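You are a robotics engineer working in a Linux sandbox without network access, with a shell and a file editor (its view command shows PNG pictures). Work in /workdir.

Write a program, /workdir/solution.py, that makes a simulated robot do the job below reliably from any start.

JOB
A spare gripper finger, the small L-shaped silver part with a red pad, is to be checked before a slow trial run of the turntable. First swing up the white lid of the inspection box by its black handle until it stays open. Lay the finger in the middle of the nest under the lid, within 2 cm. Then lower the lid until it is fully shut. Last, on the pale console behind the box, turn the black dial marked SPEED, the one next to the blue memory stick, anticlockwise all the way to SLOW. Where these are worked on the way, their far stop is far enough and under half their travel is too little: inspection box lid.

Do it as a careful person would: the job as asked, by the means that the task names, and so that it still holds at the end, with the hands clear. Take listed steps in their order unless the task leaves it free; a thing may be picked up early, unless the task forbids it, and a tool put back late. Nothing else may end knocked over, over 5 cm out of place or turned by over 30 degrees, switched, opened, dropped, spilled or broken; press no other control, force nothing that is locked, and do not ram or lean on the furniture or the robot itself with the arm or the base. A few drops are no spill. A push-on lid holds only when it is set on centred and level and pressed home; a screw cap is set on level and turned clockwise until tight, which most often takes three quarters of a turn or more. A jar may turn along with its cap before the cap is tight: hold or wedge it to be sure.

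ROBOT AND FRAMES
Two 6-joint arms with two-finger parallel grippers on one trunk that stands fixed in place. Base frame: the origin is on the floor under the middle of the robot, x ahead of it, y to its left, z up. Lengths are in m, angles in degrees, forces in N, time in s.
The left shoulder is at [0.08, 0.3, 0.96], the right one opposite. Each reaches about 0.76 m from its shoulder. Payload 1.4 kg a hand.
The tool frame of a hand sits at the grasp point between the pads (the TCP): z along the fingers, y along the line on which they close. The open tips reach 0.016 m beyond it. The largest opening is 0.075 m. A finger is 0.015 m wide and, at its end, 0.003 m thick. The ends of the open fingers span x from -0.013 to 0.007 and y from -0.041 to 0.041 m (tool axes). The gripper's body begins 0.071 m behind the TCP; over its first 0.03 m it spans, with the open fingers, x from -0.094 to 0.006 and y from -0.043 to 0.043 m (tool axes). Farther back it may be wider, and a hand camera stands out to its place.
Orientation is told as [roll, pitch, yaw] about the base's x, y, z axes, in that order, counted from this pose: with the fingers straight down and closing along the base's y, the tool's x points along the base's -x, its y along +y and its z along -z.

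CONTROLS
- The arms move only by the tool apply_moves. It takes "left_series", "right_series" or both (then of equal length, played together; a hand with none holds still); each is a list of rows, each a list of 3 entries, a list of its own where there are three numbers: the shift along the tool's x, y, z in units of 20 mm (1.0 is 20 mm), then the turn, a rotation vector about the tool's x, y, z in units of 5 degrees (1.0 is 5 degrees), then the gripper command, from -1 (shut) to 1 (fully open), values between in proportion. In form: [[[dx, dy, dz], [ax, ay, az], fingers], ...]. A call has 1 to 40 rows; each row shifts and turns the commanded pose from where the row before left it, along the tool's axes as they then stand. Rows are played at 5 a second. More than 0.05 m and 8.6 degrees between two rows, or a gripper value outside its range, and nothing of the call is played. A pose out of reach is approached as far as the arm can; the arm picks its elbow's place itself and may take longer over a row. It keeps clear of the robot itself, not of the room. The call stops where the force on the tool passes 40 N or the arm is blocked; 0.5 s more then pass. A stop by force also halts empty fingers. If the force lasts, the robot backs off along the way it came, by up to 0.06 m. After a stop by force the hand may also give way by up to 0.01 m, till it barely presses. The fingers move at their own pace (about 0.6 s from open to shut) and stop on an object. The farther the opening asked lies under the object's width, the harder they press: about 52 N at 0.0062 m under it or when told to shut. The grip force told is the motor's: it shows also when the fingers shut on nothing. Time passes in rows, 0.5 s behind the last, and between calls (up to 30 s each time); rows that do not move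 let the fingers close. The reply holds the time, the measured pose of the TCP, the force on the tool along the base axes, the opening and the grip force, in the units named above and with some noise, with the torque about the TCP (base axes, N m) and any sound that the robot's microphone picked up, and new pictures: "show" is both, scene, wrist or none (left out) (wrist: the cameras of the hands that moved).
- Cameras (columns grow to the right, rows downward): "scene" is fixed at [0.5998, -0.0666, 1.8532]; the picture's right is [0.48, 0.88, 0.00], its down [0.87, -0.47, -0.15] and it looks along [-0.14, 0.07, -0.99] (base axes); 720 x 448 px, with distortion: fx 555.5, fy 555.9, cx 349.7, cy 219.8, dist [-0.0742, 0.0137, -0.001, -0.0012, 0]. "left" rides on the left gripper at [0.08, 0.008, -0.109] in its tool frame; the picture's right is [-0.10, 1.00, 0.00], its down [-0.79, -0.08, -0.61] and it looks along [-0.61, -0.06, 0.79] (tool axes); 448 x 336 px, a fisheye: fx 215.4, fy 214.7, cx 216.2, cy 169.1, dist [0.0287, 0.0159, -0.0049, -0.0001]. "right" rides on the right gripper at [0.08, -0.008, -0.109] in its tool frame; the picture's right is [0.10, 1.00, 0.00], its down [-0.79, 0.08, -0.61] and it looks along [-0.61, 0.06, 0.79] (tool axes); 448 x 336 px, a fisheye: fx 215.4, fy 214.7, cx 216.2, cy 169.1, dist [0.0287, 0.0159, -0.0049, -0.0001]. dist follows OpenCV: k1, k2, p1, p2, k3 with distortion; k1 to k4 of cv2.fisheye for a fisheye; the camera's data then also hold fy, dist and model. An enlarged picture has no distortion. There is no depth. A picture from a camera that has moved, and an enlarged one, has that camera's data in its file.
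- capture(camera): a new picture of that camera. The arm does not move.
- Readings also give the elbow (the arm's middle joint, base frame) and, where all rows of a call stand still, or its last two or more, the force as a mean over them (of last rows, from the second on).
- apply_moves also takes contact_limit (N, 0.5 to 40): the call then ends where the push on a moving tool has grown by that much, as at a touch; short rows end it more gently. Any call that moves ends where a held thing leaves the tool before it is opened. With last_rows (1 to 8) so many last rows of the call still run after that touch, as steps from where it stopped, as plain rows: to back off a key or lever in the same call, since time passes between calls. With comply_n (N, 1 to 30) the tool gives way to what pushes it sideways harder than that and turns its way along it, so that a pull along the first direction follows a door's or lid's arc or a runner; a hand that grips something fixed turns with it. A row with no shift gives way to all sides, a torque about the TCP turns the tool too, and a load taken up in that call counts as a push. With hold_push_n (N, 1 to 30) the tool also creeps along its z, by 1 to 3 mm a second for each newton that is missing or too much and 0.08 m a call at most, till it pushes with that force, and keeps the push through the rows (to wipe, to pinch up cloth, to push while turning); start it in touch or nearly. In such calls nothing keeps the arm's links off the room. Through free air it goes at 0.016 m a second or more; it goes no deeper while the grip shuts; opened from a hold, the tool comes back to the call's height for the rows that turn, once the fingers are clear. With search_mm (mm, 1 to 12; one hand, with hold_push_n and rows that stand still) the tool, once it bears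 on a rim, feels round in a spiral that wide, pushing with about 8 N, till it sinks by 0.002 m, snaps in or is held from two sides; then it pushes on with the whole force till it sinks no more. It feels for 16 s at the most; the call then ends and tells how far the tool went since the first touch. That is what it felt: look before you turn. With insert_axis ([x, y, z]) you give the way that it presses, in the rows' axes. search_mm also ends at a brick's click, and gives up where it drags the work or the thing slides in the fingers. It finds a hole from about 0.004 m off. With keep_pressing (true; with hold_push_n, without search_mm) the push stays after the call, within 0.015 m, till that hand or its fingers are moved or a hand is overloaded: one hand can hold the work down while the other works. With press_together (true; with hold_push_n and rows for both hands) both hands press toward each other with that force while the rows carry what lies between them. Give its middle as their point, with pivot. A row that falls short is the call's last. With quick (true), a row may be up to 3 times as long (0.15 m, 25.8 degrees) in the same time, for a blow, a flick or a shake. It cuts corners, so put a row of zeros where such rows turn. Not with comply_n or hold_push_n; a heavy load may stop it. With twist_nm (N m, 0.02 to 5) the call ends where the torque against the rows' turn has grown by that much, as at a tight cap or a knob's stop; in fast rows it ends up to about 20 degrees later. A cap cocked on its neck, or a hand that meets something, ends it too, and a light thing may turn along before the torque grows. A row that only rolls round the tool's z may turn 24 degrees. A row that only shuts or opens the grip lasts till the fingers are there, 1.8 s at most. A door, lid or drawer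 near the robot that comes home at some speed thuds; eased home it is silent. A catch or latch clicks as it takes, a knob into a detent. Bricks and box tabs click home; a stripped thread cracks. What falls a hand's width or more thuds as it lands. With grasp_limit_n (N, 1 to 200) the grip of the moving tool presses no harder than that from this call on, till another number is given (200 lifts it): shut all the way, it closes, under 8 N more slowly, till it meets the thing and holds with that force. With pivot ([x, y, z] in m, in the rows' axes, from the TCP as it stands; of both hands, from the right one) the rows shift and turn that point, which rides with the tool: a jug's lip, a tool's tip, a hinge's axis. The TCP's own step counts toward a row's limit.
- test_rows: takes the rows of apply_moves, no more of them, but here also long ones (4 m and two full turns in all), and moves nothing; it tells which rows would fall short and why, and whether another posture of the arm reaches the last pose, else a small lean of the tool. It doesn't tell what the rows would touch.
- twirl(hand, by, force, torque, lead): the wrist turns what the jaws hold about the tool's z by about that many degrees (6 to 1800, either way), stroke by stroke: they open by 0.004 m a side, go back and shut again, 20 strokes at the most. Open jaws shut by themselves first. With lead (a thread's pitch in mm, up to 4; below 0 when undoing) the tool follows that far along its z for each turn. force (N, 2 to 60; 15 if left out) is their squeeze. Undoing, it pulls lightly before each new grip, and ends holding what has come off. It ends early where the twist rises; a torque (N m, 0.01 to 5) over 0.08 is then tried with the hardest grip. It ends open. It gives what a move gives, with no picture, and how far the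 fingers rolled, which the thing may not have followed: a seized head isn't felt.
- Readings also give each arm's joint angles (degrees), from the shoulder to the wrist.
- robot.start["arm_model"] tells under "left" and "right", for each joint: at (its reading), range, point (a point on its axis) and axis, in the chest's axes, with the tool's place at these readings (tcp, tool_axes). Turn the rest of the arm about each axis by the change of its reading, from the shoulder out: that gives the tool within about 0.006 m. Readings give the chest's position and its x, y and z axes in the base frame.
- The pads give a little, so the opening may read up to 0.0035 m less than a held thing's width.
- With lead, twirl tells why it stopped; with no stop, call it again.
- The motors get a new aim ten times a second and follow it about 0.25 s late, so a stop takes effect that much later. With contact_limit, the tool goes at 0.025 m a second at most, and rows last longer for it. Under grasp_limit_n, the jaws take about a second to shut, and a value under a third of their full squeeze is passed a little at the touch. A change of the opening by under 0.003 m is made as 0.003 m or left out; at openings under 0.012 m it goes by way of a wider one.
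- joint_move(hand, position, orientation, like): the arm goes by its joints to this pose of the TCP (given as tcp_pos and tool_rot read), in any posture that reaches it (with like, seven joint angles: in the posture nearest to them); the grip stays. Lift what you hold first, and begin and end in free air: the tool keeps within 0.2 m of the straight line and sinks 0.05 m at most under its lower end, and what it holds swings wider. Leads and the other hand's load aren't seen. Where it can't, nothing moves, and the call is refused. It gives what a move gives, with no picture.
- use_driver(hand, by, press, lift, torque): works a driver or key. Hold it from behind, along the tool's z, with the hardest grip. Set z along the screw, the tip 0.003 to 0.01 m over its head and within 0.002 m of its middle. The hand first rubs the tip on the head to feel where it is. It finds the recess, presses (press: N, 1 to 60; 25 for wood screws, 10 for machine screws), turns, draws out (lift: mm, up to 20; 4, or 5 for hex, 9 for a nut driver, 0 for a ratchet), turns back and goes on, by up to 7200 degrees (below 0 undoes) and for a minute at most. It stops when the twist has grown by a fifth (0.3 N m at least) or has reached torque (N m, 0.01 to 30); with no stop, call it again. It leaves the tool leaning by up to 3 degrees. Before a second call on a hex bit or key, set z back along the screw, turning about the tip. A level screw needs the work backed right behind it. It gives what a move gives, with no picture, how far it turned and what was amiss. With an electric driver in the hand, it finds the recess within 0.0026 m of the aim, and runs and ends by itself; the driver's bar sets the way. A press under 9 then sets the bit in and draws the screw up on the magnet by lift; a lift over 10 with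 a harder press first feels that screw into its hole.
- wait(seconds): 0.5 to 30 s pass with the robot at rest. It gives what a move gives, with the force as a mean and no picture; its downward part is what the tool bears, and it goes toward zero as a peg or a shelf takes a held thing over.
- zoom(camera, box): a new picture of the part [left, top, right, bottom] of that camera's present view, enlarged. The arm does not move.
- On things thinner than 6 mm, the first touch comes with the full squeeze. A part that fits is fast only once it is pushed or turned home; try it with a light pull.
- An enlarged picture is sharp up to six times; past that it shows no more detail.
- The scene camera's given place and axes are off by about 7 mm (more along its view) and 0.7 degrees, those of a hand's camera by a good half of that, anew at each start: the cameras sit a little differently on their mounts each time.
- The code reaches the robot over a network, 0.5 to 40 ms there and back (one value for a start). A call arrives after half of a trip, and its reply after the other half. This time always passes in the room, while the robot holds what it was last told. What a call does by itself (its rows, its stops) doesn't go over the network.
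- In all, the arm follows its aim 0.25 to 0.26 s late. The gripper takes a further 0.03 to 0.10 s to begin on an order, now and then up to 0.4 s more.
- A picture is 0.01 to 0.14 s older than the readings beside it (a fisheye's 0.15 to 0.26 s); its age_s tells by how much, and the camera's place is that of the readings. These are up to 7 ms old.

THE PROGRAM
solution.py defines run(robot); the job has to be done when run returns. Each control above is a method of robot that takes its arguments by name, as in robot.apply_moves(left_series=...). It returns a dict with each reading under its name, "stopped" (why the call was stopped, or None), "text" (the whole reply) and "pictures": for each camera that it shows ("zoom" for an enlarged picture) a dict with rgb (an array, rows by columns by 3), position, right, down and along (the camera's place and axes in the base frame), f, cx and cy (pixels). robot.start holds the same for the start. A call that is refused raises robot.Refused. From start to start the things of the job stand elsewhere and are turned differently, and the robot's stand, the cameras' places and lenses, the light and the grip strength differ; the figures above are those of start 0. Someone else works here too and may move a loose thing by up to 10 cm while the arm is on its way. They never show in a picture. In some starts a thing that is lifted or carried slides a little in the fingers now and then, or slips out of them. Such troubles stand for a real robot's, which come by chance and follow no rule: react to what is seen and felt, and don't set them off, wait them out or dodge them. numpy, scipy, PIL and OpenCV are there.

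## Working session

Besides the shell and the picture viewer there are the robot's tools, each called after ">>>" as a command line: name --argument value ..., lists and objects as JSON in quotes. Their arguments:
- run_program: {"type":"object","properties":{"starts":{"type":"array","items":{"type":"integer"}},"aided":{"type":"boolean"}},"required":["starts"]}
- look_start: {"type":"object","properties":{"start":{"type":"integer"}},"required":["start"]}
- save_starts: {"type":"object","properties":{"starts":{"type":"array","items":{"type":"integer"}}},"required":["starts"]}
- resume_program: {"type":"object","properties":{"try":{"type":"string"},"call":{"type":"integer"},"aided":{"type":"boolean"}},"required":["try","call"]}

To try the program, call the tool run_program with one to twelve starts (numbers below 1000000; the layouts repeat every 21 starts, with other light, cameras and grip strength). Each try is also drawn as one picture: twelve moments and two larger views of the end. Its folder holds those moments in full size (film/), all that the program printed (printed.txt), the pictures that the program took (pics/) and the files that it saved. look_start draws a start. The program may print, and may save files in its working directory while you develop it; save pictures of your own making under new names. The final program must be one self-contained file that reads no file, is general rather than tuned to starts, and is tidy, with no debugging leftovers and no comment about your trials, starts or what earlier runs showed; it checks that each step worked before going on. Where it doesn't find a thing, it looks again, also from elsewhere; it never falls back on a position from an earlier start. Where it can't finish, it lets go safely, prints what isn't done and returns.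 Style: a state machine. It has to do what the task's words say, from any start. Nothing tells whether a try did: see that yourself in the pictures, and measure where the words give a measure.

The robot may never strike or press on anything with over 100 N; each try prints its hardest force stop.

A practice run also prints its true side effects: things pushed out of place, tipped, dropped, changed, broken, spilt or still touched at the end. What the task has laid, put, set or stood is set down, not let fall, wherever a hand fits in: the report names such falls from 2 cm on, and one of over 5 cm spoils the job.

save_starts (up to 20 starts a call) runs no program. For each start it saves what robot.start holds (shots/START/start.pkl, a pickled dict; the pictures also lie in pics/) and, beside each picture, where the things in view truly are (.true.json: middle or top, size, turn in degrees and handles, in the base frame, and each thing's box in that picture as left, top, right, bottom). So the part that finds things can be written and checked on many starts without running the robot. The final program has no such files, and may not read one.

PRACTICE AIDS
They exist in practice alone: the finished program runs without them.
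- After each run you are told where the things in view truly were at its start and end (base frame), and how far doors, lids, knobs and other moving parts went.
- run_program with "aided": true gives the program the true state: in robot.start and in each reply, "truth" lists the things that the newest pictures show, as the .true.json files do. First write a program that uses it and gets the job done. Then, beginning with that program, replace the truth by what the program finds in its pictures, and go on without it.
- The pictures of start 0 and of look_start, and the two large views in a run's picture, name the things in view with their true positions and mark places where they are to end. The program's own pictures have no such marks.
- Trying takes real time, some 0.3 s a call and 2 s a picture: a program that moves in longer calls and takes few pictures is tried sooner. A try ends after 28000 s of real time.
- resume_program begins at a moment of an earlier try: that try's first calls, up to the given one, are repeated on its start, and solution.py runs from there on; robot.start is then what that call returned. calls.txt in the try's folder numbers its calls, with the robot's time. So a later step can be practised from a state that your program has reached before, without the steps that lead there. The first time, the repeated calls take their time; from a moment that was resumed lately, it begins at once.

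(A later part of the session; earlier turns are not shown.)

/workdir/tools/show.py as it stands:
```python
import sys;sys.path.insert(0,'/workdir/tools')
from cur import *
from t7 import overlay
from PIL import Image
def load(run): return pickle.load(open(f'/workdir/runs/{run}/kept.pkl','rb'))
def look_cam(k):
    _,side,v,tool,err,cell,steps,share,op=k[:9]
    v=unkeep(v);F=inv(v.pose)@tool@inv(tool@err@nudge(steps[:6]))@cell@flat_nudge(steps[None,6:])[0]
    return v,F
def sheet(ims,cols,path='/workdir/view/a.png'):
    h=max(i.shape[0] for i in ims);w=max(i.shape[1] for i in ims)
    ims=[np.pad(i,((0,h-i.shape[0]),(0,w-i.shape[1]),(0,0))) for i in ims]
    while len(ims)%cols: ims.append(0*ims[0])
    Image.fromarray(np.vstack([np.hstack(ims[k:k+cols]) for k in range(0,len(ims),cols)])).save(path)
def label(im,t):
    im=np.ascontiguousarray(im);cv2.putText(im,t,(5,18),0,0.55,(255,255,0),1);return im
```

View /workdir/view/a.png

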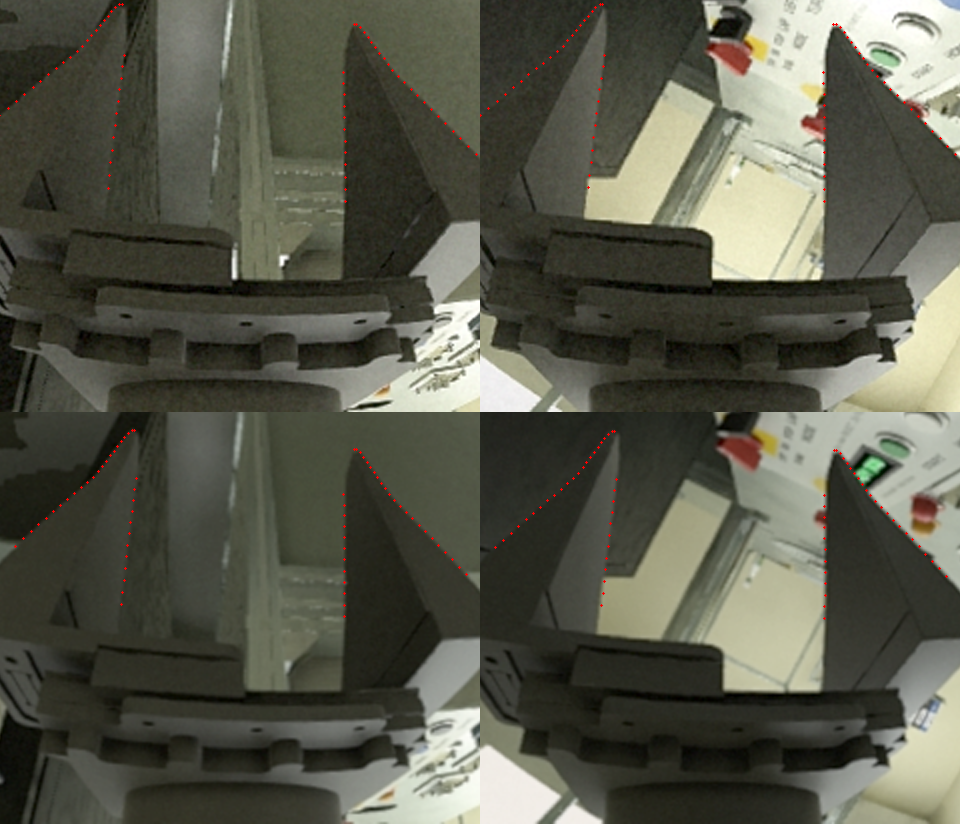

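```bash
cd /workdir && ls src tools && grep -n "def jaw_outline" -A45 src/e_find.py && grep -n "def fit_mount" -A45 src/e_find.py
```

```text
src:
a_geom.py
b_cell.py
c_arm.py
d_vision.py
e_find.py
f_hand.py
g_plans.py
h_job.py

tools:
ba.pkl
ba.py
ba0.py
ba2.py
ba3.py
bb.pkl
bb.py
bb2.py
bb3.py
build.sh
c1.py
c2.py
cams.pkl
chk.py
core0.py
cur.py
debug.py
dev.py
e1.py
e2.py
e3.py
e4.py
err.pkl
exp_hand.py
f1.py
f2.py
f3.py
f4.py
f5.py
j1.py
j2.py
j3.py
k1.pkl
k1.py
k2.py
k3.py
l1.py
l2.py
lib.py
looks.py
lp.py
m1.py
m2.py
m3.py
m4.py
m5.py
main.py
map.py
map2.py
poses.txt
r1.py
r2.py
show.py
summ.py
t1.py
t10.py
t11.py
t12.py
t13.py
t14.py
t15.py
t16.py
t17.py
t18.py
t2.py
t3.py
t4.py
t5.py
t6.py
t7.py
t8.py
t9.py
87:def jaw_outline():
88-    """The rims of the fully open jaws as their own hand's camera sees them, in the tool frame."""
89-    parts = []
90-    for way in (-1, 1):
91-        rim = [(0.006, way * y, z) for y, z in ((0.0405, 0.015), (0.0453, -0.0114), (0.0594, -0.0448))]
92-        parts += [edge(a, b, (0, -way, 0), spacing=0.003) for a, b in zip(rim, rim[1:])]
93-        parts += [edge((-0.0085, way * 0.0375, 0.0103), (-0.0352, way * 0.0375, -0.0297), (0, way, 0), spacing=0.004),
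94-                  edge((0.006, way * 0.0385, 0.0156), (0.006, way * 0.0402, 0.0156), (0, 0, -1))]
95-    return np.vstack(parts)
96-
97-
98-def fit_mount(view, in_tool):
99-    """How a hand's camera sits off its given pose in the tool frame, by the fully open jaws in its
100-    view, and the share of their outline that was found. It is farthest off along its view."""
101-    def fit_near(depth):
102-        guess = pose((0, 0, depth))
103-        steps, share, _ = fit_outline(view, lambda eye: jaw_outline(), lambda steps: inv(in_tool @ guess @ nudge(steps)),
104-                                      [0.003] * 3 + [0.005] * 3, tries=800)
105-        return guess @ nudge(steps), share
106-
107-    return max(map(fit_near, np.linspace(-0.012, 0.012, 5)), key=lambda fit: fit[1])
108-
109-
110-def fit_lid(view, camera, expected):
111-    """The lid's angle in a view, or None. Other angles are tried if it isn't as expected."""
112-    def fit_near(angle):
113-        steps, share, _ = fit_outline(view, lambda eye: lid_outline(eye, 0.0),
114-                                      lambda steps: inv(camera) @ lid_frame(angle + steps), [5.0], tries=60)
115-        return share, float(np.clip(angle + steps[0], 0, LID_TRAVEL))
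116-
117-    share, angle = fit_near(expected)
118-    if share < 0.3:
119-        share, angle = max([(share, angle)] + [fit_near(other) for other in np.linspace(0, LID_TRAVEL, 8)])
120-    note('   lid %.1f share %.2f' % (angle, share))  # DEBUG
121-    keep('lid', view, camera, angle, share)  # DEBUG
122-    return angle if share > 0.2 else None
123-
124-
125-def dial_frame(setting):
126-    """The dial's pose at a setting in degrees clockwise from SLOW; x is along its pointer."""
127-    return pose(DIAL, rot("z", SLOW_HEADING - setting))
128-
129-
130-def dial_outline(eye):
131-    top = DIAL_TOP - DIAL[2]
132-    return np.vstack([block_edges(-0.01875, 0.01875, -0.00425, 0.00425, -0.011, top, eye, 0.001, dark=1, spacing=0.002),
98:def fit_mount(view, in_tool):
99-    """How a hand's camera sits off its given pose in the tool frame, by the fully open jaws in its
100-    view, and the share of their outline that was found. It is farthest off along its view."""
101-    def fit_near(depth):
102-        guess = pose((0, 0, depth))
103-        steps, share, _ = fit_outline(view, lambda eye: jaw_outline(), lambda steps: inv(in_tool @ guess @ nudge(steps)),
104-                                      [0.003] * 3 + [0.005] * 3, tries=800)
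105-        return guess @ nudge(steps), share
106-
107-    return max(map(fit_near, np.linspace(-0.012, 0.012, 5)), key=lambda fit: fit[1])
108-
109-
110-def fit_lid(view, camera, expected):
111-    """The lid's angle in a view, or None. Other angles are tried if it isn't as expected."""
112-    def fit_near(angle):
113-        steps, share, _ = fit_outline(view, lambda eye: lid_outline(eye, 0.0),
114-                                      lambda steps: inv(camera) @ lid_frame(angle + steps), [5.0], tries=60)
115-        return share, float(np.clip(angle + steps[0], 0, LID_TRAVEL))
116-
117-    share, angle = fit_near(expected)
118-    if share < 0.3:
119-        share, angle = max([(share, angle)] + [fit_near(other) for other in np.linspace(0, LID_TRAVEL, 8)])
120-    note('   lid %.1f share %.2f' % (angle, share))  # DEBUG
121-    keep('lid', view, camera, angle, share)  # DEBUG
122-    return angle if share > 0.2 else None
123-
124-
125-def dial_frame(setting):
126-    """The dial's pose at a setting in degrees clockwise from SLOW; x is along its pointer."""
127-    return pose(DIAL, rot("z", SLOW_HEADING - setting))
128-
129-
130-def dial_outline(eye):
131-    top = DIAL_TOP - DIAL[2]
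132-    return np.vstack([block_edges(-0.01875, 0.01875, -0.00425, 0.00425, -0.011, top, eye, 0.001, dark=1, spacing=0.002),
133-                      rectangle(0.004, 0.0175, -0.00115, 0.00115, top, dark=-1, weight=2.0, spacing=0.002)])
134-
135-
136-def fit_dial(view, camera):
137-    """The dial's setting in a view, or None."""
138-    def fit_near(setting):
139-        frame = inv(camera) @ dial_frame(setting)
140-        steps, share, _ = fit_outline(view, dial_outline, lambda steps: frame @ flat_nudge(steps),
141-                                      [0.002, 0.002, 0.15], 2.5, 200)
142-        return share, setting - np.degrees(steps[2])
143-
```

```bash
cd /workdir && cat tools/build.sh && wc -l src/*.py && cat tools/m3.py
```

```text
cd /workdir; cat src/[a-z]_*.py > tools/main.py; cat tools/main.py tools/debug.py > tools/dev.py; cat tools/dev.py tools/exp_hand.py > tools/cur.py
   66 src/a_geom.py
   84 src/b_cell.py
   98 src/c_arm.py
  303 src/d_vision.py
  215 src/e_find.py
  269 src/f_hand.py
  174 src/g_plans.py
  374 src/h_job.py
 1583 total
from show import *
for s in range(int(sys.argv[1]),int(sys.argv[2])):
    class R: start=pickle.load(open(f'/workdir/shots/{s}/start.pkl','rb'))
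    print(s,*['%s %.2f'%((h.mount[:3,3]*1e3).round(1),h.mount_share) for h in (Hand(R,'left'),Hand(R,'right'))],flush=True)
```

```bash
cd /workdir && cat src/a_geom.py src/b_cell.py src/c_arm.py
```

```text
from collections import Counter
from contextlib import suppress
from dataclasses import dataclass
from enum import Enum
from itertools import combinations, product

import cv2
import numpy as np
from scipy.spatial.transform import Rotation

# ---------------------------------------------------------------- geometry

DOWN = np.diag([-1.0, 1.0, -1.0])  # tool axes at roll = pitch = yaw = 0


def rot(axes, degrees):
    return Rotation.from_euler(axes, degrees, degrees=True).as_matrix()


def pose(position=(0.0, 0.0, 0.0), axes=np.eye(3)):
    """A 4 x 4 pose; both arguments may be stacks."""
    position, axes = np.asarray(position, float), np.asarray(axes, float)
    out = np.zeros(np.broadcast_shapes(position.shape[:-1], axes.shape[:-2]) + (4, 4))
    out[..., :3, :3], out[..., :3, 3], out[..., 3, 3] = axes, position, 1.0
    return out


def inv(frame):
    return np.linalg.inv(frame)


def carry(frame, points):
    """Points given in a frame (or in each of a stack of frames), told in its parent."""
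    points = np.asarray(points, float)
    if points.ndim == 1:
        return frame[..., :3, :3] @ points + frame[..., :3, 3]
    return points @ np.swapaxes(frame[..., :3, :3], -1, -2) + frame[..., None, :3, 3]


def turned_about(point, axes):
    return pose(point, axes) @ pose(-np.asarray(point, float))


def nudge(step):
    """The pose for a shift (first three) and a rotation vector (last three)."""
    step = np.asarray(step, float)
    return pose(step[..., :3], Rotation.from_rotvec(step[..., 3:]).as_matrix())


def step_of(frame):
    return np.r_[frame[:3, 3], Rotation.from_matrix(frame[:3, :3]).as_rotvec()]


def unit(vectors):
    vectors = np.asarray(vectors, float)
    return vectors / (np.linalg.norm(vectors, axis=-1, keepdims=True) + 1e-12)


def line_between(start, end, shift=0.02, turn=6.0):
    """Poses along the straight way from start (left out) to end."""
    step = step_of(inv(start) @ end)
    count = max(np.linalg.norm(step[:3]) / shift, np.degrees(np.linalg.norm(step[3:])) / turn)
    count = max(1, int(np.ceil(count)))
    return start @ nudge(np.arange(1, count + 1)[:, None] / count * step)


# ---------------------------------------------------------------- the cell
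# The inspection box and the console are bolted to one bench. Their drawing is given in the
# cell frame: origin on the floor under the lid's middle, x along the hinge, y from the hinge
# toward the handle. Where that frame lies is found in the pictures.

BENCH_TOP = 0.800
BASE_TOP = 0.8283
CONSOLE_TOP = 0.8604
LID = (-0.073, 0.073, -0.061, 0.056, 0.829, 0.889)
CONSOLE = (-0.0935, 0.3155, -0.3547, -0.1672, BENCH_TOP, CONSOLE_TOP)
HINGE = np.array([0.0, -0.067, 0.837])
HANDLE = np.array([0.0, 0.039, 0.921])
LID_TRAVEL = 95.0
NEST = np.array([0.0, -0.003, 0.824])
NEST_HALF = np.array([0.060, 0.045])
DISPLAY = np.array([0.034, 0.090, 0.8305])
DISPLAY_HALF = np.array([0.042, 0.015])
PINS = np.array([(-0.032, -0.003, 0.828), (0.032, -0.003, 0.828)])
DIAL = np.array([-0.008, -0.322, 0.880])
DIAL_TOP = 0.889
SLOW_HEADING = -40.0  # of the dial's pointer at its anticlockwise stop


def block(x0, x1, y0, y1, z0, z1, frame=np.eye(4)):
    """A solid block, as the inverse of its pose and its half sizes."""
    low, high = np.array([x0, y0, z0]), np.array([x1, y1, z1])
    return inv(frame @ pose((low + high) / 2)), (high - low) / 2


def lid_frame(angle):
    return turned_about(HINGE, rot("x", angle))


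def lid_angle_at(place):
    """The lid's angle when its handle is at this place."""
    (_, y, z), (_, shut_y, shut_z) = place - HINGE, HANDLE - HINGE
    return np.degrees(np.arctan2(z, y) - np.arctan2(shut_z, shut_y))


def solids(lid_angle):
    lid = lid_frame(lid_angle)
    return {
        "bench": block(-0.130, 1.2, -0.395, 0.383, 0.0, BENCH_TOP),
        "left post": block(-0.135, -0.095, 0.348, 0.388, 0.0, 1.6),
        "right post": block(-0.135, -0.095, -0.400, -0.360, 0.0, 1.6),
        "beam": block(-0.135, -0.095, -0.400, 0.388, 1.50, 1.6),
        "base": block(-0.085, 0.085, -0.080, 0.1155, BENCH_TOP, NEST[2]),
        "front rim": block(-0.085, 0.085, 0.042, 0.1155, BENCH_TOP, BASE_TOP),
        "near rim": block(-0.085, -0.060, -0.080, 0.042, BENCH_TOP, BASE_TOP),
        "far rim": block(0.060, 0.085, -0.080, 0.042, BENCH_TOP, BASE_TOP),
        "near pin": block(-0.0345, -0.0295, -0.0055, -0.0005, NEST[2], 0.832),
        "far pin": block(0.0295, 0.0345, -0.0055, -0.0005, NEST[2], 0.832),
        "display": block(-0.008, 0.076, 0.075, 0.105, BASE_TOP, 0.8305),
        "check button": block(-0.061, -0.039, 0.076, 0.098, BASE_TOP, 0.834),
        "lid": block(*LID, lid),
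        "handle": block(-0.050, 0.050, 0.034, 0.044, 0.889, 0.926, lid),
        "console": block(*CONSOLE),
        "buttons": block(-0.076, 0.108, -0.225, -0.197, CONSOLE_TOP, 0.866),
        "socket": block(-0.084, -0.0565, -0.333, -0.311, CONSOLE_TOP, 0.8745),
        "stick": block(-0.079, -0.061, -0.3265, -0.3175, CONSOLE_TOP, 0.919),
        "dial": block(-0.022, 0.006, -0.341, -0.303, CONSOLE_TOP, DIAL_TOP),
        "other dials": block(0.057, 0.255, -0.345, -0.300, CONSOLE_TOP, 0.892),
        "stop button": block(0.250, 0.294, -0.233, -0.189, CONSOLE_TOP, 0.910),
        "screws": block(0.118, 0.150, -0.010, 0.100, BENCH_TOP, 0.813),
        "plates": block(0.165, 0.470, -0.130, 0.102, BENCH_TOP, 0.835),
    }


def distance_to(solid, points):
    frame, half = solid
    over = np.abs(carry(frame, points)) - half
    return np.linalg.norm(np.maximum(over, 0), axis=-1) + np.minimum(over.max(axis=-1), 0)


def hidden_by(solid, eye, points, shrink=0.002):
    """Which of the points the solid hides from the eye (or from each of a stack of eyes)."""
    frame, half = solid
    start = carry(frame, eye)[..., None, :]
    way = carry(frame, points) - start + 1e-12
    near, far = (shrink - half - start) / way, (half - shrink - start) / way
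    enter, leave = np.minimum(near, far).max(axis=-1), np.maximum(near, far).min(axis=-1)
    return (enter < leave) & (enter < 1) & (leave > 0)


# ---------------------------------------------------------------- the arms

SIGN = {"left": 1.0, "right": -1.0}
JOINT_LOW = np.array([-148.0, -88.0, 2.0, -80.0, 2.0, -118.0])
JOINT_HIGH = np.array([173.0, 118.0, 175.0, 80.0, 178.0, 118.0])
FRICTION = np.array([0.18, 0.78, 0.30, 0.23, 0.27, 0.25])  # degrees by which the motors trail their aim
PLAY = np.array([0.16, 0.0, 0.0, 0.0, 0.0, 0.08])  # degrees by which the links trail the motors
# Between goals the elbow stays bent, since friction reads as a large force on a stretched arm.
EASY_LOW = np.array([-120.0, -20.0, 45.0, -70.0, 15.0, -108.0])
EASY_HIGH = np.array([120.0, 100.0, 135.0, 70.0, 165.0, 108.0])
PARKED = np.array([0.0, 0.0, 120.0, 60.0, 90.0, 0.0])
LOOKOUT = np.array([0.0, -10.0, 90.0, 75.0, 90.0, 0.0])
UPPER_ARM, FOREARM, FOREARM_OFFSET, WRIST = 0.264, 0.245, 0.060, 0.0738
TCP_FROM_WRIST = np.array([0.044, 0.0, 0.1665])
TIP = 0.016
MAX_OPENING = 0.075


def shoulder(side):
    return np.array([0.06, 0.3 * SIGN[side], 0.96])


def link_frames(side, joints):
    """Frames of the upper arm, forearm, wrist link and tool for a stack of joint angles."""
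    sign, q = SIGN[side], np.atleast_2d(joints).T[:, :, None]
    upper = pose(shoulder(side), rot("z", -sign * q[0])) @ pose([0.02, 0, 0], rot("y", q[1]))
    fore = upper @ pose([0, 0, UPPER_ARM], rot("y", q[2]))
    wrist = fore @ pose([-FOREARM_OFFSET, 0, FOREARM], rot("y", q[3]))
    roll = wrist @ pose([0, 0, WRIST], rot("x", -sign * (q[4] - 90)) @ rot("z", -sign * q[5]))
    return upper, fore, wrist, roll @ pose(TCP_FROM_WRIST)


def solve_joints(side, tools, offsets=0.0):
    """Joint angles for a stack of tool poses, and how much reach is to spare (m).

    Both the angles and their readings, which are less by the offsets, must keep within range."""
    sign, tools = SIGN[side], np.reshape(tools, (-1, 4, 4))
    wrist = carry(tools, -TCP_FROM_WRIST) - shoulder(side)
    heading = np.degrees(np.arctan2(wrist[:, 1], wrist[:, 0]))
    local = rot("z", -heading[:, None]) @ tools[:, :3, :3]
    pitch = np.arctan2(local[:, 0, 2], local[:, 2, 2]) % (2 * np.pi)
    swing = -np.arcsin(np.clip(local[:, 1, 2], -1, 1))
    rest = Rotation.from_euler("YX", np.c_[pitch, swing]).inv().as_matrix() @ local
    roll = np.arctan2(rest[:, 1, 0], rest[:, 0, 0])
    out = np.hypot(wrist[:, 0], wrist[:, 1]) - 0.02 - WRIST * np.sin(pitch)
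    up = wrist[:, 2] - WRIST * np.cos(pitch)
    fore, span = np.hypot(FOREARM, FOREARM_OFFSET), np.hypot(out, up)
    bend = np.arccos(np.clip((span**2 - UPPER_ARM**2 - fore**2) / (2 * UPPER_ARM * fore), -1, 1))
    lift = np.arctan2(out, up) - np.arctan2(fore * np.sin(bend), UPPER_ARM + fore * np.cos(bend))
    elbow = bend + np.arctan2(FOREARM_OFFSET, FOREARM)
    joints = np.degrees(np.c_[-sign * np.radians(heading), lift, elbow, pitch - lift - elbow,
                              np.pi / 2 - sign * swing, -sign * roll])
    to_limit = np.minimum(joints - np.maximum(offsets, 0) - JOINT_LOW, JOINT_HIGH + np.minimum(offsets, 0) - joints).min(axis=1)
    return joints, np.minimum(UPPER_ARM + fore - span, 0.003 * to_limit)


# A jaw's sections, from the tip back: z, least x and thickness, in the tool frame.
JAW = [(TIP, -0.006, 0.004), (0.0, -0.018, 0.008), (-0.015, -0.032, 0.013),
       (-0.030, -0.057, 0.019), (-0.047, -0.096, 0.027), (-0.060, -0.096, 0.027)]


def jaw_points(way, opening):
    return np.array([(x, way * (opening / 2 + out), z) for z, back, thick in JAW
                     for x in np.linspace(0.007, back, 2 + int(-back / 0.025)) for out in (0, thick)])


def hand_balls(side, opening):
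    """Balls (x, y, z, radius) in the tool frame that stand for the hand behind its jaws."""
    body = [(x, y, -0.075, 0.018) for x in (-0.008, -0.045, -0.085) for y in (-0.03, 0.0, 0.03)]
    motors = [(-0.044, 0.0, z, 0.033) for z in (-0.11, -0.14, -0.17)] + [(-0.095, 0.0, -0.10, 0.02)]
    camera = [(x, 0.004 * SIGN[side], -0.122, 0.009) for x in (0.005, 0.025, 0.045, 0.065)]
    return np.array(body + motors + camera + [(0.088, 0.008 * SIGN[side], -0.119, 0.021)])


UPPER_BALLS = np.array([(0, 0, z, 0.045) for z in (0.13, 0.20, 0.264)])
FORE_BALLS = np.array([(-FOREARM_OFFSET, 0, z, 0.042) for z in np.linspace(0.03, FOREARM, 7)])
WRIST_BALLS = np.array([(0, 0, 0.035, 0.04), (-0.055, 0, WRIST, 0.038), (-0.05, 0, 0.035, 0.03)])


TRUNK = block(-0.2, 0.10, -0.38, 0.38, 0.0, 1.3)
OTHER_ARM = {"left": block(0.0, 0.38, -0.37, -0.23, 0.85, 1.3), "right": block(0.0, 0.38, 0.23, 0.37, 0.85, 1.3)}


def clearance(side, joints, opening, cell, things, spare_jaws=()):
    """Least gap between the arm and the solids or the robot itself, for each of a stack of joint
    angles. The jaws may touch the solids named in spare_jaws."""
    jaws = np.vstack([jaw_points(way, opening) for way in (-1, 1)])
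    parts = (UPPER_BALLS, FORE_BALLS, WRIST_BALLS,
             np.vstack([hand_balls(side, opening), np.c_[jaws, np.zeros(len(jaws))]]))
    points = np.concatenate([carry(frame, balls[:, :3]) for frame, balls in zip(link_frames(side, joints), parts)], axis=1)
    radii, wrist = np.vstack(parts)[:, 3], len(UPPER_BALLS) + len(FORE_BALLS)
    gaps = [distance_to(OTHER_ARM[side], points) - radii, (distance_to(TRUNK, points) - radii)[:, wrist:]]
    points = carry(inv(cell), points)
    for name, solid in things.items():
        gaps.append((distance_to(solid, points) - radii)[:, :len(radii) - len(jaws) * (name in spare_jaws)])
    return np.hstack(gaps).min(axis=1)
```

```bash
cd /workdir && cat src/d_vision.py
```

```text
# ---------------------------------------------------------------- cameras and outlines


class View:
    """A picture with its camera. The pose is the camera's, as the robot tells it."""

    def __init__(self, picture):
        self.rgb = picture["rgb"]
        left, _, right = np.linalg.svd(np.column_stack([picture[k] for k in ("right", "down", "along")]))
        self.pose = pose(picture["position"], left @ right)
        self.focal = np.array([picture["f"], picture.get("fy", picture["f"])])
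        self.centre = np.array([picture["cx"], picture["cy"]]) - 0.5
        self.model, self.dist = picture.get("model"), picture.get("dist")
        self.blind = np.zeros(self.rgb.shape[:2], np.uint8)
        self._slopes, self._masks = {}, {}

    def pixels(self, points):
        """Where points in the camera's frame appear; far outside if they can't be seen."""
        depth = np.maximum(points[..., 2:], 1e-3)
        flat, k = points[..., :2] / depth, self.dist
        square = (flat**2).sum(axis=-1, keepdims=True)
        if self.model == "fisheye":
            angle = np.arctan(np.sqrt(square) + 1e-9)
            bent = np.polyval([k[3], k[2], k[1], k[0], 1], angle**2)
            flat = np.where(angle > 1.12, 9.0, flat * angle * bent / np.sqrt(square + 1e-18))
        elif self.model == "radial":
            skew = 2 * flat * (flat @ [k[3], k[2]])[..., None] + square * np.array([k[3], k[2]])
            flat = np.where(square > 2, 9.0, flat * np.polyval([k[4], k[1], k[0], 1], square) + skew)
        return np.clip(flat * self.focal + self.centre, -9999, 9999)

    def rays(self, pixels):
        """Directions in the camera's frame that lead to these pixels."""
        pixels = np.reshape(pixels, (-1, 2))
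        flat = np.clip((pixels - self.centre) / self.focal, -1.1, 1.1)
        for _ in range(30):
            flat = flat + (pixels - self.pixels(np.c_[flat, np.ones(len(flat))])).clip(-20, 20) / self.focal
        return np.c_[flat, np.ones(len(flat))]

    def on_level(self, pixels, camera, height):
        """Where the rays through these pixels meet a level plane; nan if they don't."""
        rays = self.rays(pixels) @ camera[:3, :3].T
        length = (height - camera[2, 3]) / np.where(rays[:, 2:] < -0.05, rays[:, 2:], np.nan)
        return camera[:3, 3] + length * rays

    def mask(self, colour):
        """Where the picture has a colour, judged against its own cast."""
        if not self._masks:
            smooth = cv2.GaussianBlur(self.rgb, (0, 0), 0.7) + 10.0
            bright = smooth[smooth.sum(axis=2) >= np.median(smooth.sum(axis=2))]
            red, green, blue = cv2.split(np.log(smooth / np.median(bright, axis=0)))
            self._masks = {"red": (red - green > 0.30) & (green - blue < 0.5 * (red - green)),
                           "orange": (red - green > 0.12) & (green - blue > 0.5),
                           "green": (green - red > 0.35) & (green - blue > 0.2),
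                           "blue": (blue - red > 0.55) & (blue - green > 0.3),
                           "grey": np.abs(red - blue) < 0.25}
        return self._masks[colour]

    def spots(self, colour):
        """Middles and areas of the patches of a colour."""
        _, _, stats, middles = cv2.connectedComponentsWithStats((self.mask(colour) & (self.blind == 0)).astype(np.uint8))
        return middles[1:], stats[1:, cv2.CC_STAT_AREA]

    def sees(self, pixels, margin=3):
        height, width = self.blind.shape
        inside = ((pixels >= margin) & (pixels < [width - 1 - margin, height - 1 - margin])).all(axis=-1)
        return inside & (sample(self.blind, pixels) == 0)

    def slopes(self, blur):
        """Gradients of brightness and of two colour contrasts, as (rows, columns, 3, 2)."""
        if blur not in self._slopes:
            tone = np.log(self.rgb + 0.25 * np.median(self.rgb) + 8).astype(np.float32)
            red, green, blue = cv2.split(cv2.GaussianBlur(tone, (0, 0), blur))
            planes = cv2.merge([(red + green + blue) / 3, (red - green) / 2, (red + green) / 4 - blue / 2])
            self._slopes[blur] = np.stack([cv2.Sobel(planes, cv2.CV_32F, 1, 0), cv2.Sobel(planes, cv2.CV_32F, 0, 1)],
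                                          axis=-1) * (blur + 0.7) / 8
        return self._slopes[blur]


def sample(image, pixels):
    index = np.rint(pixels).astype(int)
    return image[np.clip(index[..., 1], 0, image.shape[0] - 1), np.clip(index[..., 0], 0, image.shape[1] - 1)]


def sample_smoothly(image, pixels):
    """The image's values between its pixels, for a table of places."""
    planes = image.reshape(*image.shape[:2], -1)
    where = pixels.astype(np.float32)
    values = [cv2.remap(np.ascontiguousarray(planes[..., k]), where, None, cv2.INTER_LINEAR,
                        borderMode=cv2.BORDER_REPLICATE) for k in range(planes.shape[2])]
    return np.stack(values, axis=-1).reshape(pixels.shape[:-1] + image.shape[2:])


# An outline is an array with a row for each point on an edge: its place, the edge's direction,
# a direction across the edge toward its darker side (zero if not known), and a weight.

def edge(start, end, darker=(0, 0, 0), weight=1.0, spacing=0.005):
    start, end = np.array(start, float), np.array(end, float)
    count = max(2, round(np.linalg.norm(end - start) / spacing))
    places = start + (np.arange(count)[:, None] + 0.5) / count * (end - start)
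    return np.hstack([places, np.tile(np.r_[unit(end - start), darker, weight], (count, 1))])


def circle(x, y, z, radius, dark=0, weight=1.0, count=14):
    """A level circle; dark is 1 if it is darker inside, -1 if outside."""
    angles = np.arange(count) * 2 * np.pi / count
    out = np.c_[np.cos(angles), np.sin(angles), np.zeros(count)]
    return np.c_[[x, y, z] + radius * out, np.cross([0, 0, 1], out), -dark * out, np.full(count, weight)]


def knob(x, y, foot, top, radius, eye, dark=0, weight=1.0):
    """The rim of a short upright cylinder, as seen from the eye."""
    rim = circle(x, y, top, radius, dark, weight)
    rim[((rim[:, :2] - [x, y]) * (eye[:2] - rim[:, :2])).sum(axis=1) > 0, 2] = foot
    return rim


def polygon(corners, z, dark=0, weight=1.0, spacing=0.005):
    """A level polygon with its corners anticlockwise."""
    corners = np.c_[corners, np.full(len(corners), z)]
    return np.vstack([edge(a, b, dark * np.cross([0, 0, 1], unit(b - a)), weight, spacing)
                      for a, b in zip(corners, np.roll(corners, -1, axis=0))])


def rectangle(x0, x1, y0, y1, z, dark=0, weight=1.0, spacing=0.005):
    return polygon([(x0, y0), (x1, y0), (x1, y1), (x0, y1)], z, dark, weight, spacing)


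def rod(start, end, radius, eye, weight=1.0, spacing=0.004):
    """The two sides of a dark round rod, as seen from the eye."""
    start, end = np.array(start, float), np.array(end, float)
    across = unit(np.cross(end - start, start - eye))
    return np.vstack([edge(start + way * radius * across, end + way * radius * across, -way * across, weight, spacing)
                      for way in (-1, 1)])


def block_edges(x0, x1, y0, y1, z0, z1, eye, rounding=0.0, dark=0, weight=1.0, spacing=0.008):
    """The edges of a block that show from the eye; dark tells of its rim against what lies behind."""
    ends, found = np.array([[x0, x1], [y0, y1], [z0, z1]]), []
    for along, (high_a, high_b) in product(range(3), product((0, 1), repeat=2)):
        a, b = (along + 1) % 3, (along + 2) % 3
        out_a, out_b = np.eye(3)[a] * (2 * high_a - 1), np.eye(3)[b] * (2 * high_b - 1)
        axis = np.eye(3)[a] * ends[a, high_a] + np.eye(3)[b] * ends[b, high_b]
        facing = [(eye - axis) @ out > 0 for out in (out_a, out_b)]
        if not any(facing):
            continue
        axis -= rounding * (out_a + out_b)
        out = unit(out_a + out_b)
        if not all(facing):
            across = unit(np.cross(np.eye(3)[along], axis - eye))
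            out = across * np.sign(across @ out)
        start, end = (axis + rounding * out + np.eye(3)[along] * (ends[along, k] + (1 - 2 * k) * rounding)
                      for k in (0, 1))
        found.append(edge(start, end, -dark * out * (not all(facing)), weight, spacing))
    return np.vstack(found)


def moved(frame, outline):
    axes = frame[:3, :3].T
    return np.c_[carry(frame, outline[:, :3]), outline[:, 3:6] @ axes, outline[:, 6:9] @ axes, outline[:, 9]]


def unhidden(outline, eye, things):
    hidden = np.any([hidden_by(solid, eye, outline[:, :3]) for solid in things], axis=0)
    return outline[~hidden]


def lid_outline(eye, angle):
    frame = lid_frame(angle)
    eye = carry(inv(frame), eye)
    y, z = HANDLE[1:]
    handle = np.vstack([rod((-0.035, y, z), (0.035, y, z), 0.0048, eye, 1.5)]
                       + [rod((x, y, 0.890), (x, y, 0.911), 0.0048, eye, 1.5) for x in (-0.045, 0.045)])
    return moved(frame, np.vstack([block_edges(*LID, eye, 0.0015, weight=0.6), unhidden(handle, eye, [block(*LID)])]))


def cell_outline(eye, lid_angle):
    """The edges of the box's base, the console and the bench that show from the eye."""
    parts = [
        block_edges(-0.0848, 0.0848, -0.081, 0.1155, BENCH_TOP - 0.0015, BASE_TOP, eye, 0.0015, dark=1),
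        rectangle(-0.005, 0.073, 0.0778, 0.1017, 0.830, dark=1, weight=0.6),
        knob(-0.050, 0.087, BASE_TOP, 0.8335, 0.0106, eye, dark=-1, weight=1.5),
        block_edges(*CONSOLE, eye, weight=0.6, spacing=0.012),
        rectangle(0.120, 0.2305, -0.229, -0.195, 0.861, dark=1, weight=0.6, spacing=0.012),
        block_edges(-0.084, -0.0565, -0.333, -0.311, CONSOLE_TOP, 0.8745, eye, dark=1, weight=0.6, spacing=0.005),
        block_edges(-0.079, -0.061, -0.3264, -0.3176, 0.8745, 0.9188, eye, 0.001, weight=0.6, spacing=0.006),
        rod((0.0503, -0.084, 0.812), (0.0503, -0.165, 0.812), 0.0048, eye, 0.6, 0.008),
        edge((-0.1297, -0.33, BENCH_TOP), (-0.1297, 0.32, BENCH_TOP), (-1, 0, 0), 0.6, 0.016),
    ]
    parts += [circle(x, y, 0.830, 0.0038, -1, 0.6, 8) for x in (-0.0795, 0.0795) for y in (-0.0482, 0.0678)]
    parts += [knob(x, -0.211, 0.863, 0.865, 0.011, eye, dark=1, weight=1.5) for x in (-0.062, -0.010, 0.094)]
    parts += [knob(x, DIAL[1], 0.861, 0.8675, 0.0134, eye, dark=1, weight=0.6) for x in (DIAL[0], 0.074, 0.151)]
    if lid_angle > 45:
        (x0, y0), (x1, y1) = NEST[:2] - NEST_HALF, NEST[:2] + NEST_HALF
        parts.append(rectangle(x0, x1, y0, y1, BASE_TOP, dark=-1, weight=0.4))
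    things = solids(lid_angle)
    return unhidden(np.vstack(parts), eye, [things[name] for name in ("base", "console", "stick", "lid")])


def whole_outline(eye, lid_angle):
    things = solids(lid_angle)
    return np.vstack([cell_outline(eye, lid_angle),
                      unhidden(lid_outline(eye, lid_angle), eye, [things["base"], things["console"]])])


class Match:
    """An outline laid over a view. Poses are those of the outline's frame in the camera's."""

    def __init__(self, view, outline, frame):
        outline = outline[view.sees(view.pixels(carry(frame, outline[:, :3])))]
        self.view, self.places, self.weights = view, outline[:, :3], outline[:, 9]
        self.signed = np.any(outline[:, 6:9] != 0, axis=1)
        self.pixels, ahead, dark = (view.pixels(carry(frame, self.places + 0.001 * way))
                                    for way in (0, outline[:, 3:6], outline[:, 6:9]))
        normals = unit((ahead - self.pixels)[:, ::-1] * [1, -1])
        to_dark = (normals * (dark - self.pixels)).sum(axis=1, keepdims=True) > 0
        self.normals = np.where(to_dark, -normals, normals).astype(np.float32)

    def response(self, slopes):
        """How much like the edges that are sought these gradients are (0 to 1), and how strong."""
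        across = slopes[..., 0] * self.normals[:, :1] + slopes[..., 1] * self.normals[:, 1:]
        across[..., 0] *= (across[..., 0] > 0) | ~self.signed
        power = np.einsum("...k,...k", across, across)
        return (power / (np.einsum("...kl,...kl", slopes, slopes) + 0.015**2)) ** 2, power

    def scores(self, frames, blur):
        """How well the outline fits at each of some poses near its own."""
        out = []
        for some in np.array_split(frames, 1 + len(frames) * len(self.places) // 30000):
            pixels = self.view.pixels(carry(some, self.places))
            likeness, _ = self.response(sample(self.view.slopes(blur), pixels))
            out.append(likeness @ self.weights / (self.weights.sum() + 1e-9))
        return np.concatenate(out)

    def edges_near(self, reach, blur):
        """For each point the best edge within reach along its normal, and the trust in it."""
        offsets = np.arange(-reach, reach + 0.01, 0.25)[:, None]
        probes = self.pixels + offsets[:, None] * self.normals
        likeness, power = self.response(sample_smoothly(self.view.slopes(blur), probes))
        peak = np.zeros(power.shape, bool)
        peak[1:-1] = (power[1:-1] >= power[:-2]) & (power[1:-1] > power[2:])
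        trust = peak * likeness * self.view.sees(probes, 1)
        best = (trust * np.exp(-0.5 * (offsets / reach) ** 2) * power**0.15).argmax(axis=0), np.arange(len(self.places))
        return probes[best], trust[best]


def fit_outline(view, outline_at, frames_of, spread, coarsest=4.0, tries=1500):
    """Lay an outline on a view: a search from coarse to fine, then least squares on its edges.

    frames_of turns a stack of unknowns into poses of the outline in the camera's frame, and
    outline_at gives the outline for an eye. spread tells how far from zero the unknowns are to be
    expected: one by one, or as their covariance. Returns the unknowns, the share of the outline
    that was found, and the unknowns' new covariance."""
    scale = np.diag(spread) if np.ndim(spread) == 1 else np.linalg.cholesky(spread)
    size, random = len(scale), np.random.default_rng(0)

    def frames_at(guesses):
        return frames_of(np.atleast_2d(guesses) @ scale.T)

    def outline_for(guess):
        return outline_at(inv(frames_at(guess)[0])[:3, 3])

    def misses(match, guess, targets):
        """How far the points lie off their targets, and how that changes with the unknowns."""
        pixels = view.pixels(carry(frames_at(guess + 1e-3 * np.eye(size + 1, size, -1)), match.places))
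        across = ((pixels - targets) * match.normals).sum(axis=-1)
        return across[0], (across[1:] - across[0]).T * 1e3

    def refine(guess):
        for reach in (4.0, 3.0, 3.0, 2.0, 2.0):
            match = Match(view, outline, frames_at(guess)[0])
            if len(match.places) < 12:
                return guess, 0.0, np.eye(size)
            targets, trust = match.edges_near(reach, 0.8)
            for _ in range(3):
                miss, slope = misses(match, guess, targets)
                weights = match.weights * trust / (1 + (miss / (0.35 * reach)) ** 2) ** 2
                normal = slope.T @ (weights[:, None] * slope) + np.eye(size)
                guess = guess - np.linalg.solve(normal, slope.T @ (weights * miss) + guess)
        return guess, weights.sum() / match.weights.sum(), np.linalg.inv(normal)

    pool = np.zeros((1, size))
    for blur, stride in ((coarsest, 99.0), (coarsest, coarsest), (2.5, 2.0), (1.5, 1.3), (1.5, 0.9), (0.8, 0.6)):
        match = Match(view, outline_for(pool[0]), frames_at(pool[0])[0])
        _, slope = misses(match, pool[0], match.pixels)
        strides = np.linalg.cholesky(np.linalg.inv(slope.T @ slope / (max(len(slope), 1) * stride**2) + 0.7 * np.eye(size)))
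        pool = np.vstack([pool, pool[random.integers(len(pool), size=tries)] + random.standard_normal((tries, size)) @ strides.T])
        pool = pool[np.argsort(0.002 * (pool**2).sum(axis=1) - match.scores(frames_at(pool), blur))[:20]]
    outline = outline_for(pool[0])
    guess, share, doubt = max(map(refine, [*pool[:10:3], np.zeros(size)]), key=lambda fit: fit[1])
    return scale @ guess, share, scale @ doubt @ scale.T


def mask_own_hand(view, tool, opening):
    """Mark what the jaws and the hand's body cover in a hand camera's view."""
    to_camera = inv(view.pose) @ tool
    body = np.array(list(product((0.008, -0.1), (-0.05, 0.0, 0.05), (-0.055, -0.085))))
    for points in (jaw_points(-1, opening), jaw_points(1, opening), body):
        seen = carry(to_camera, points)
        seen[:, 2] = np.maximum(seen[:, 2], 0.5 * np.linalg.norm(seen[:, :2], axis=1))
        cv2.fillConvexPoly(view.blind, cv2.convexHull(np.rint(view.pixels(seen)).astype(np.int32)), 1)
    view.blind = cv2.dilate(view.blind, np.ones((13, 13), np.uint8))
```

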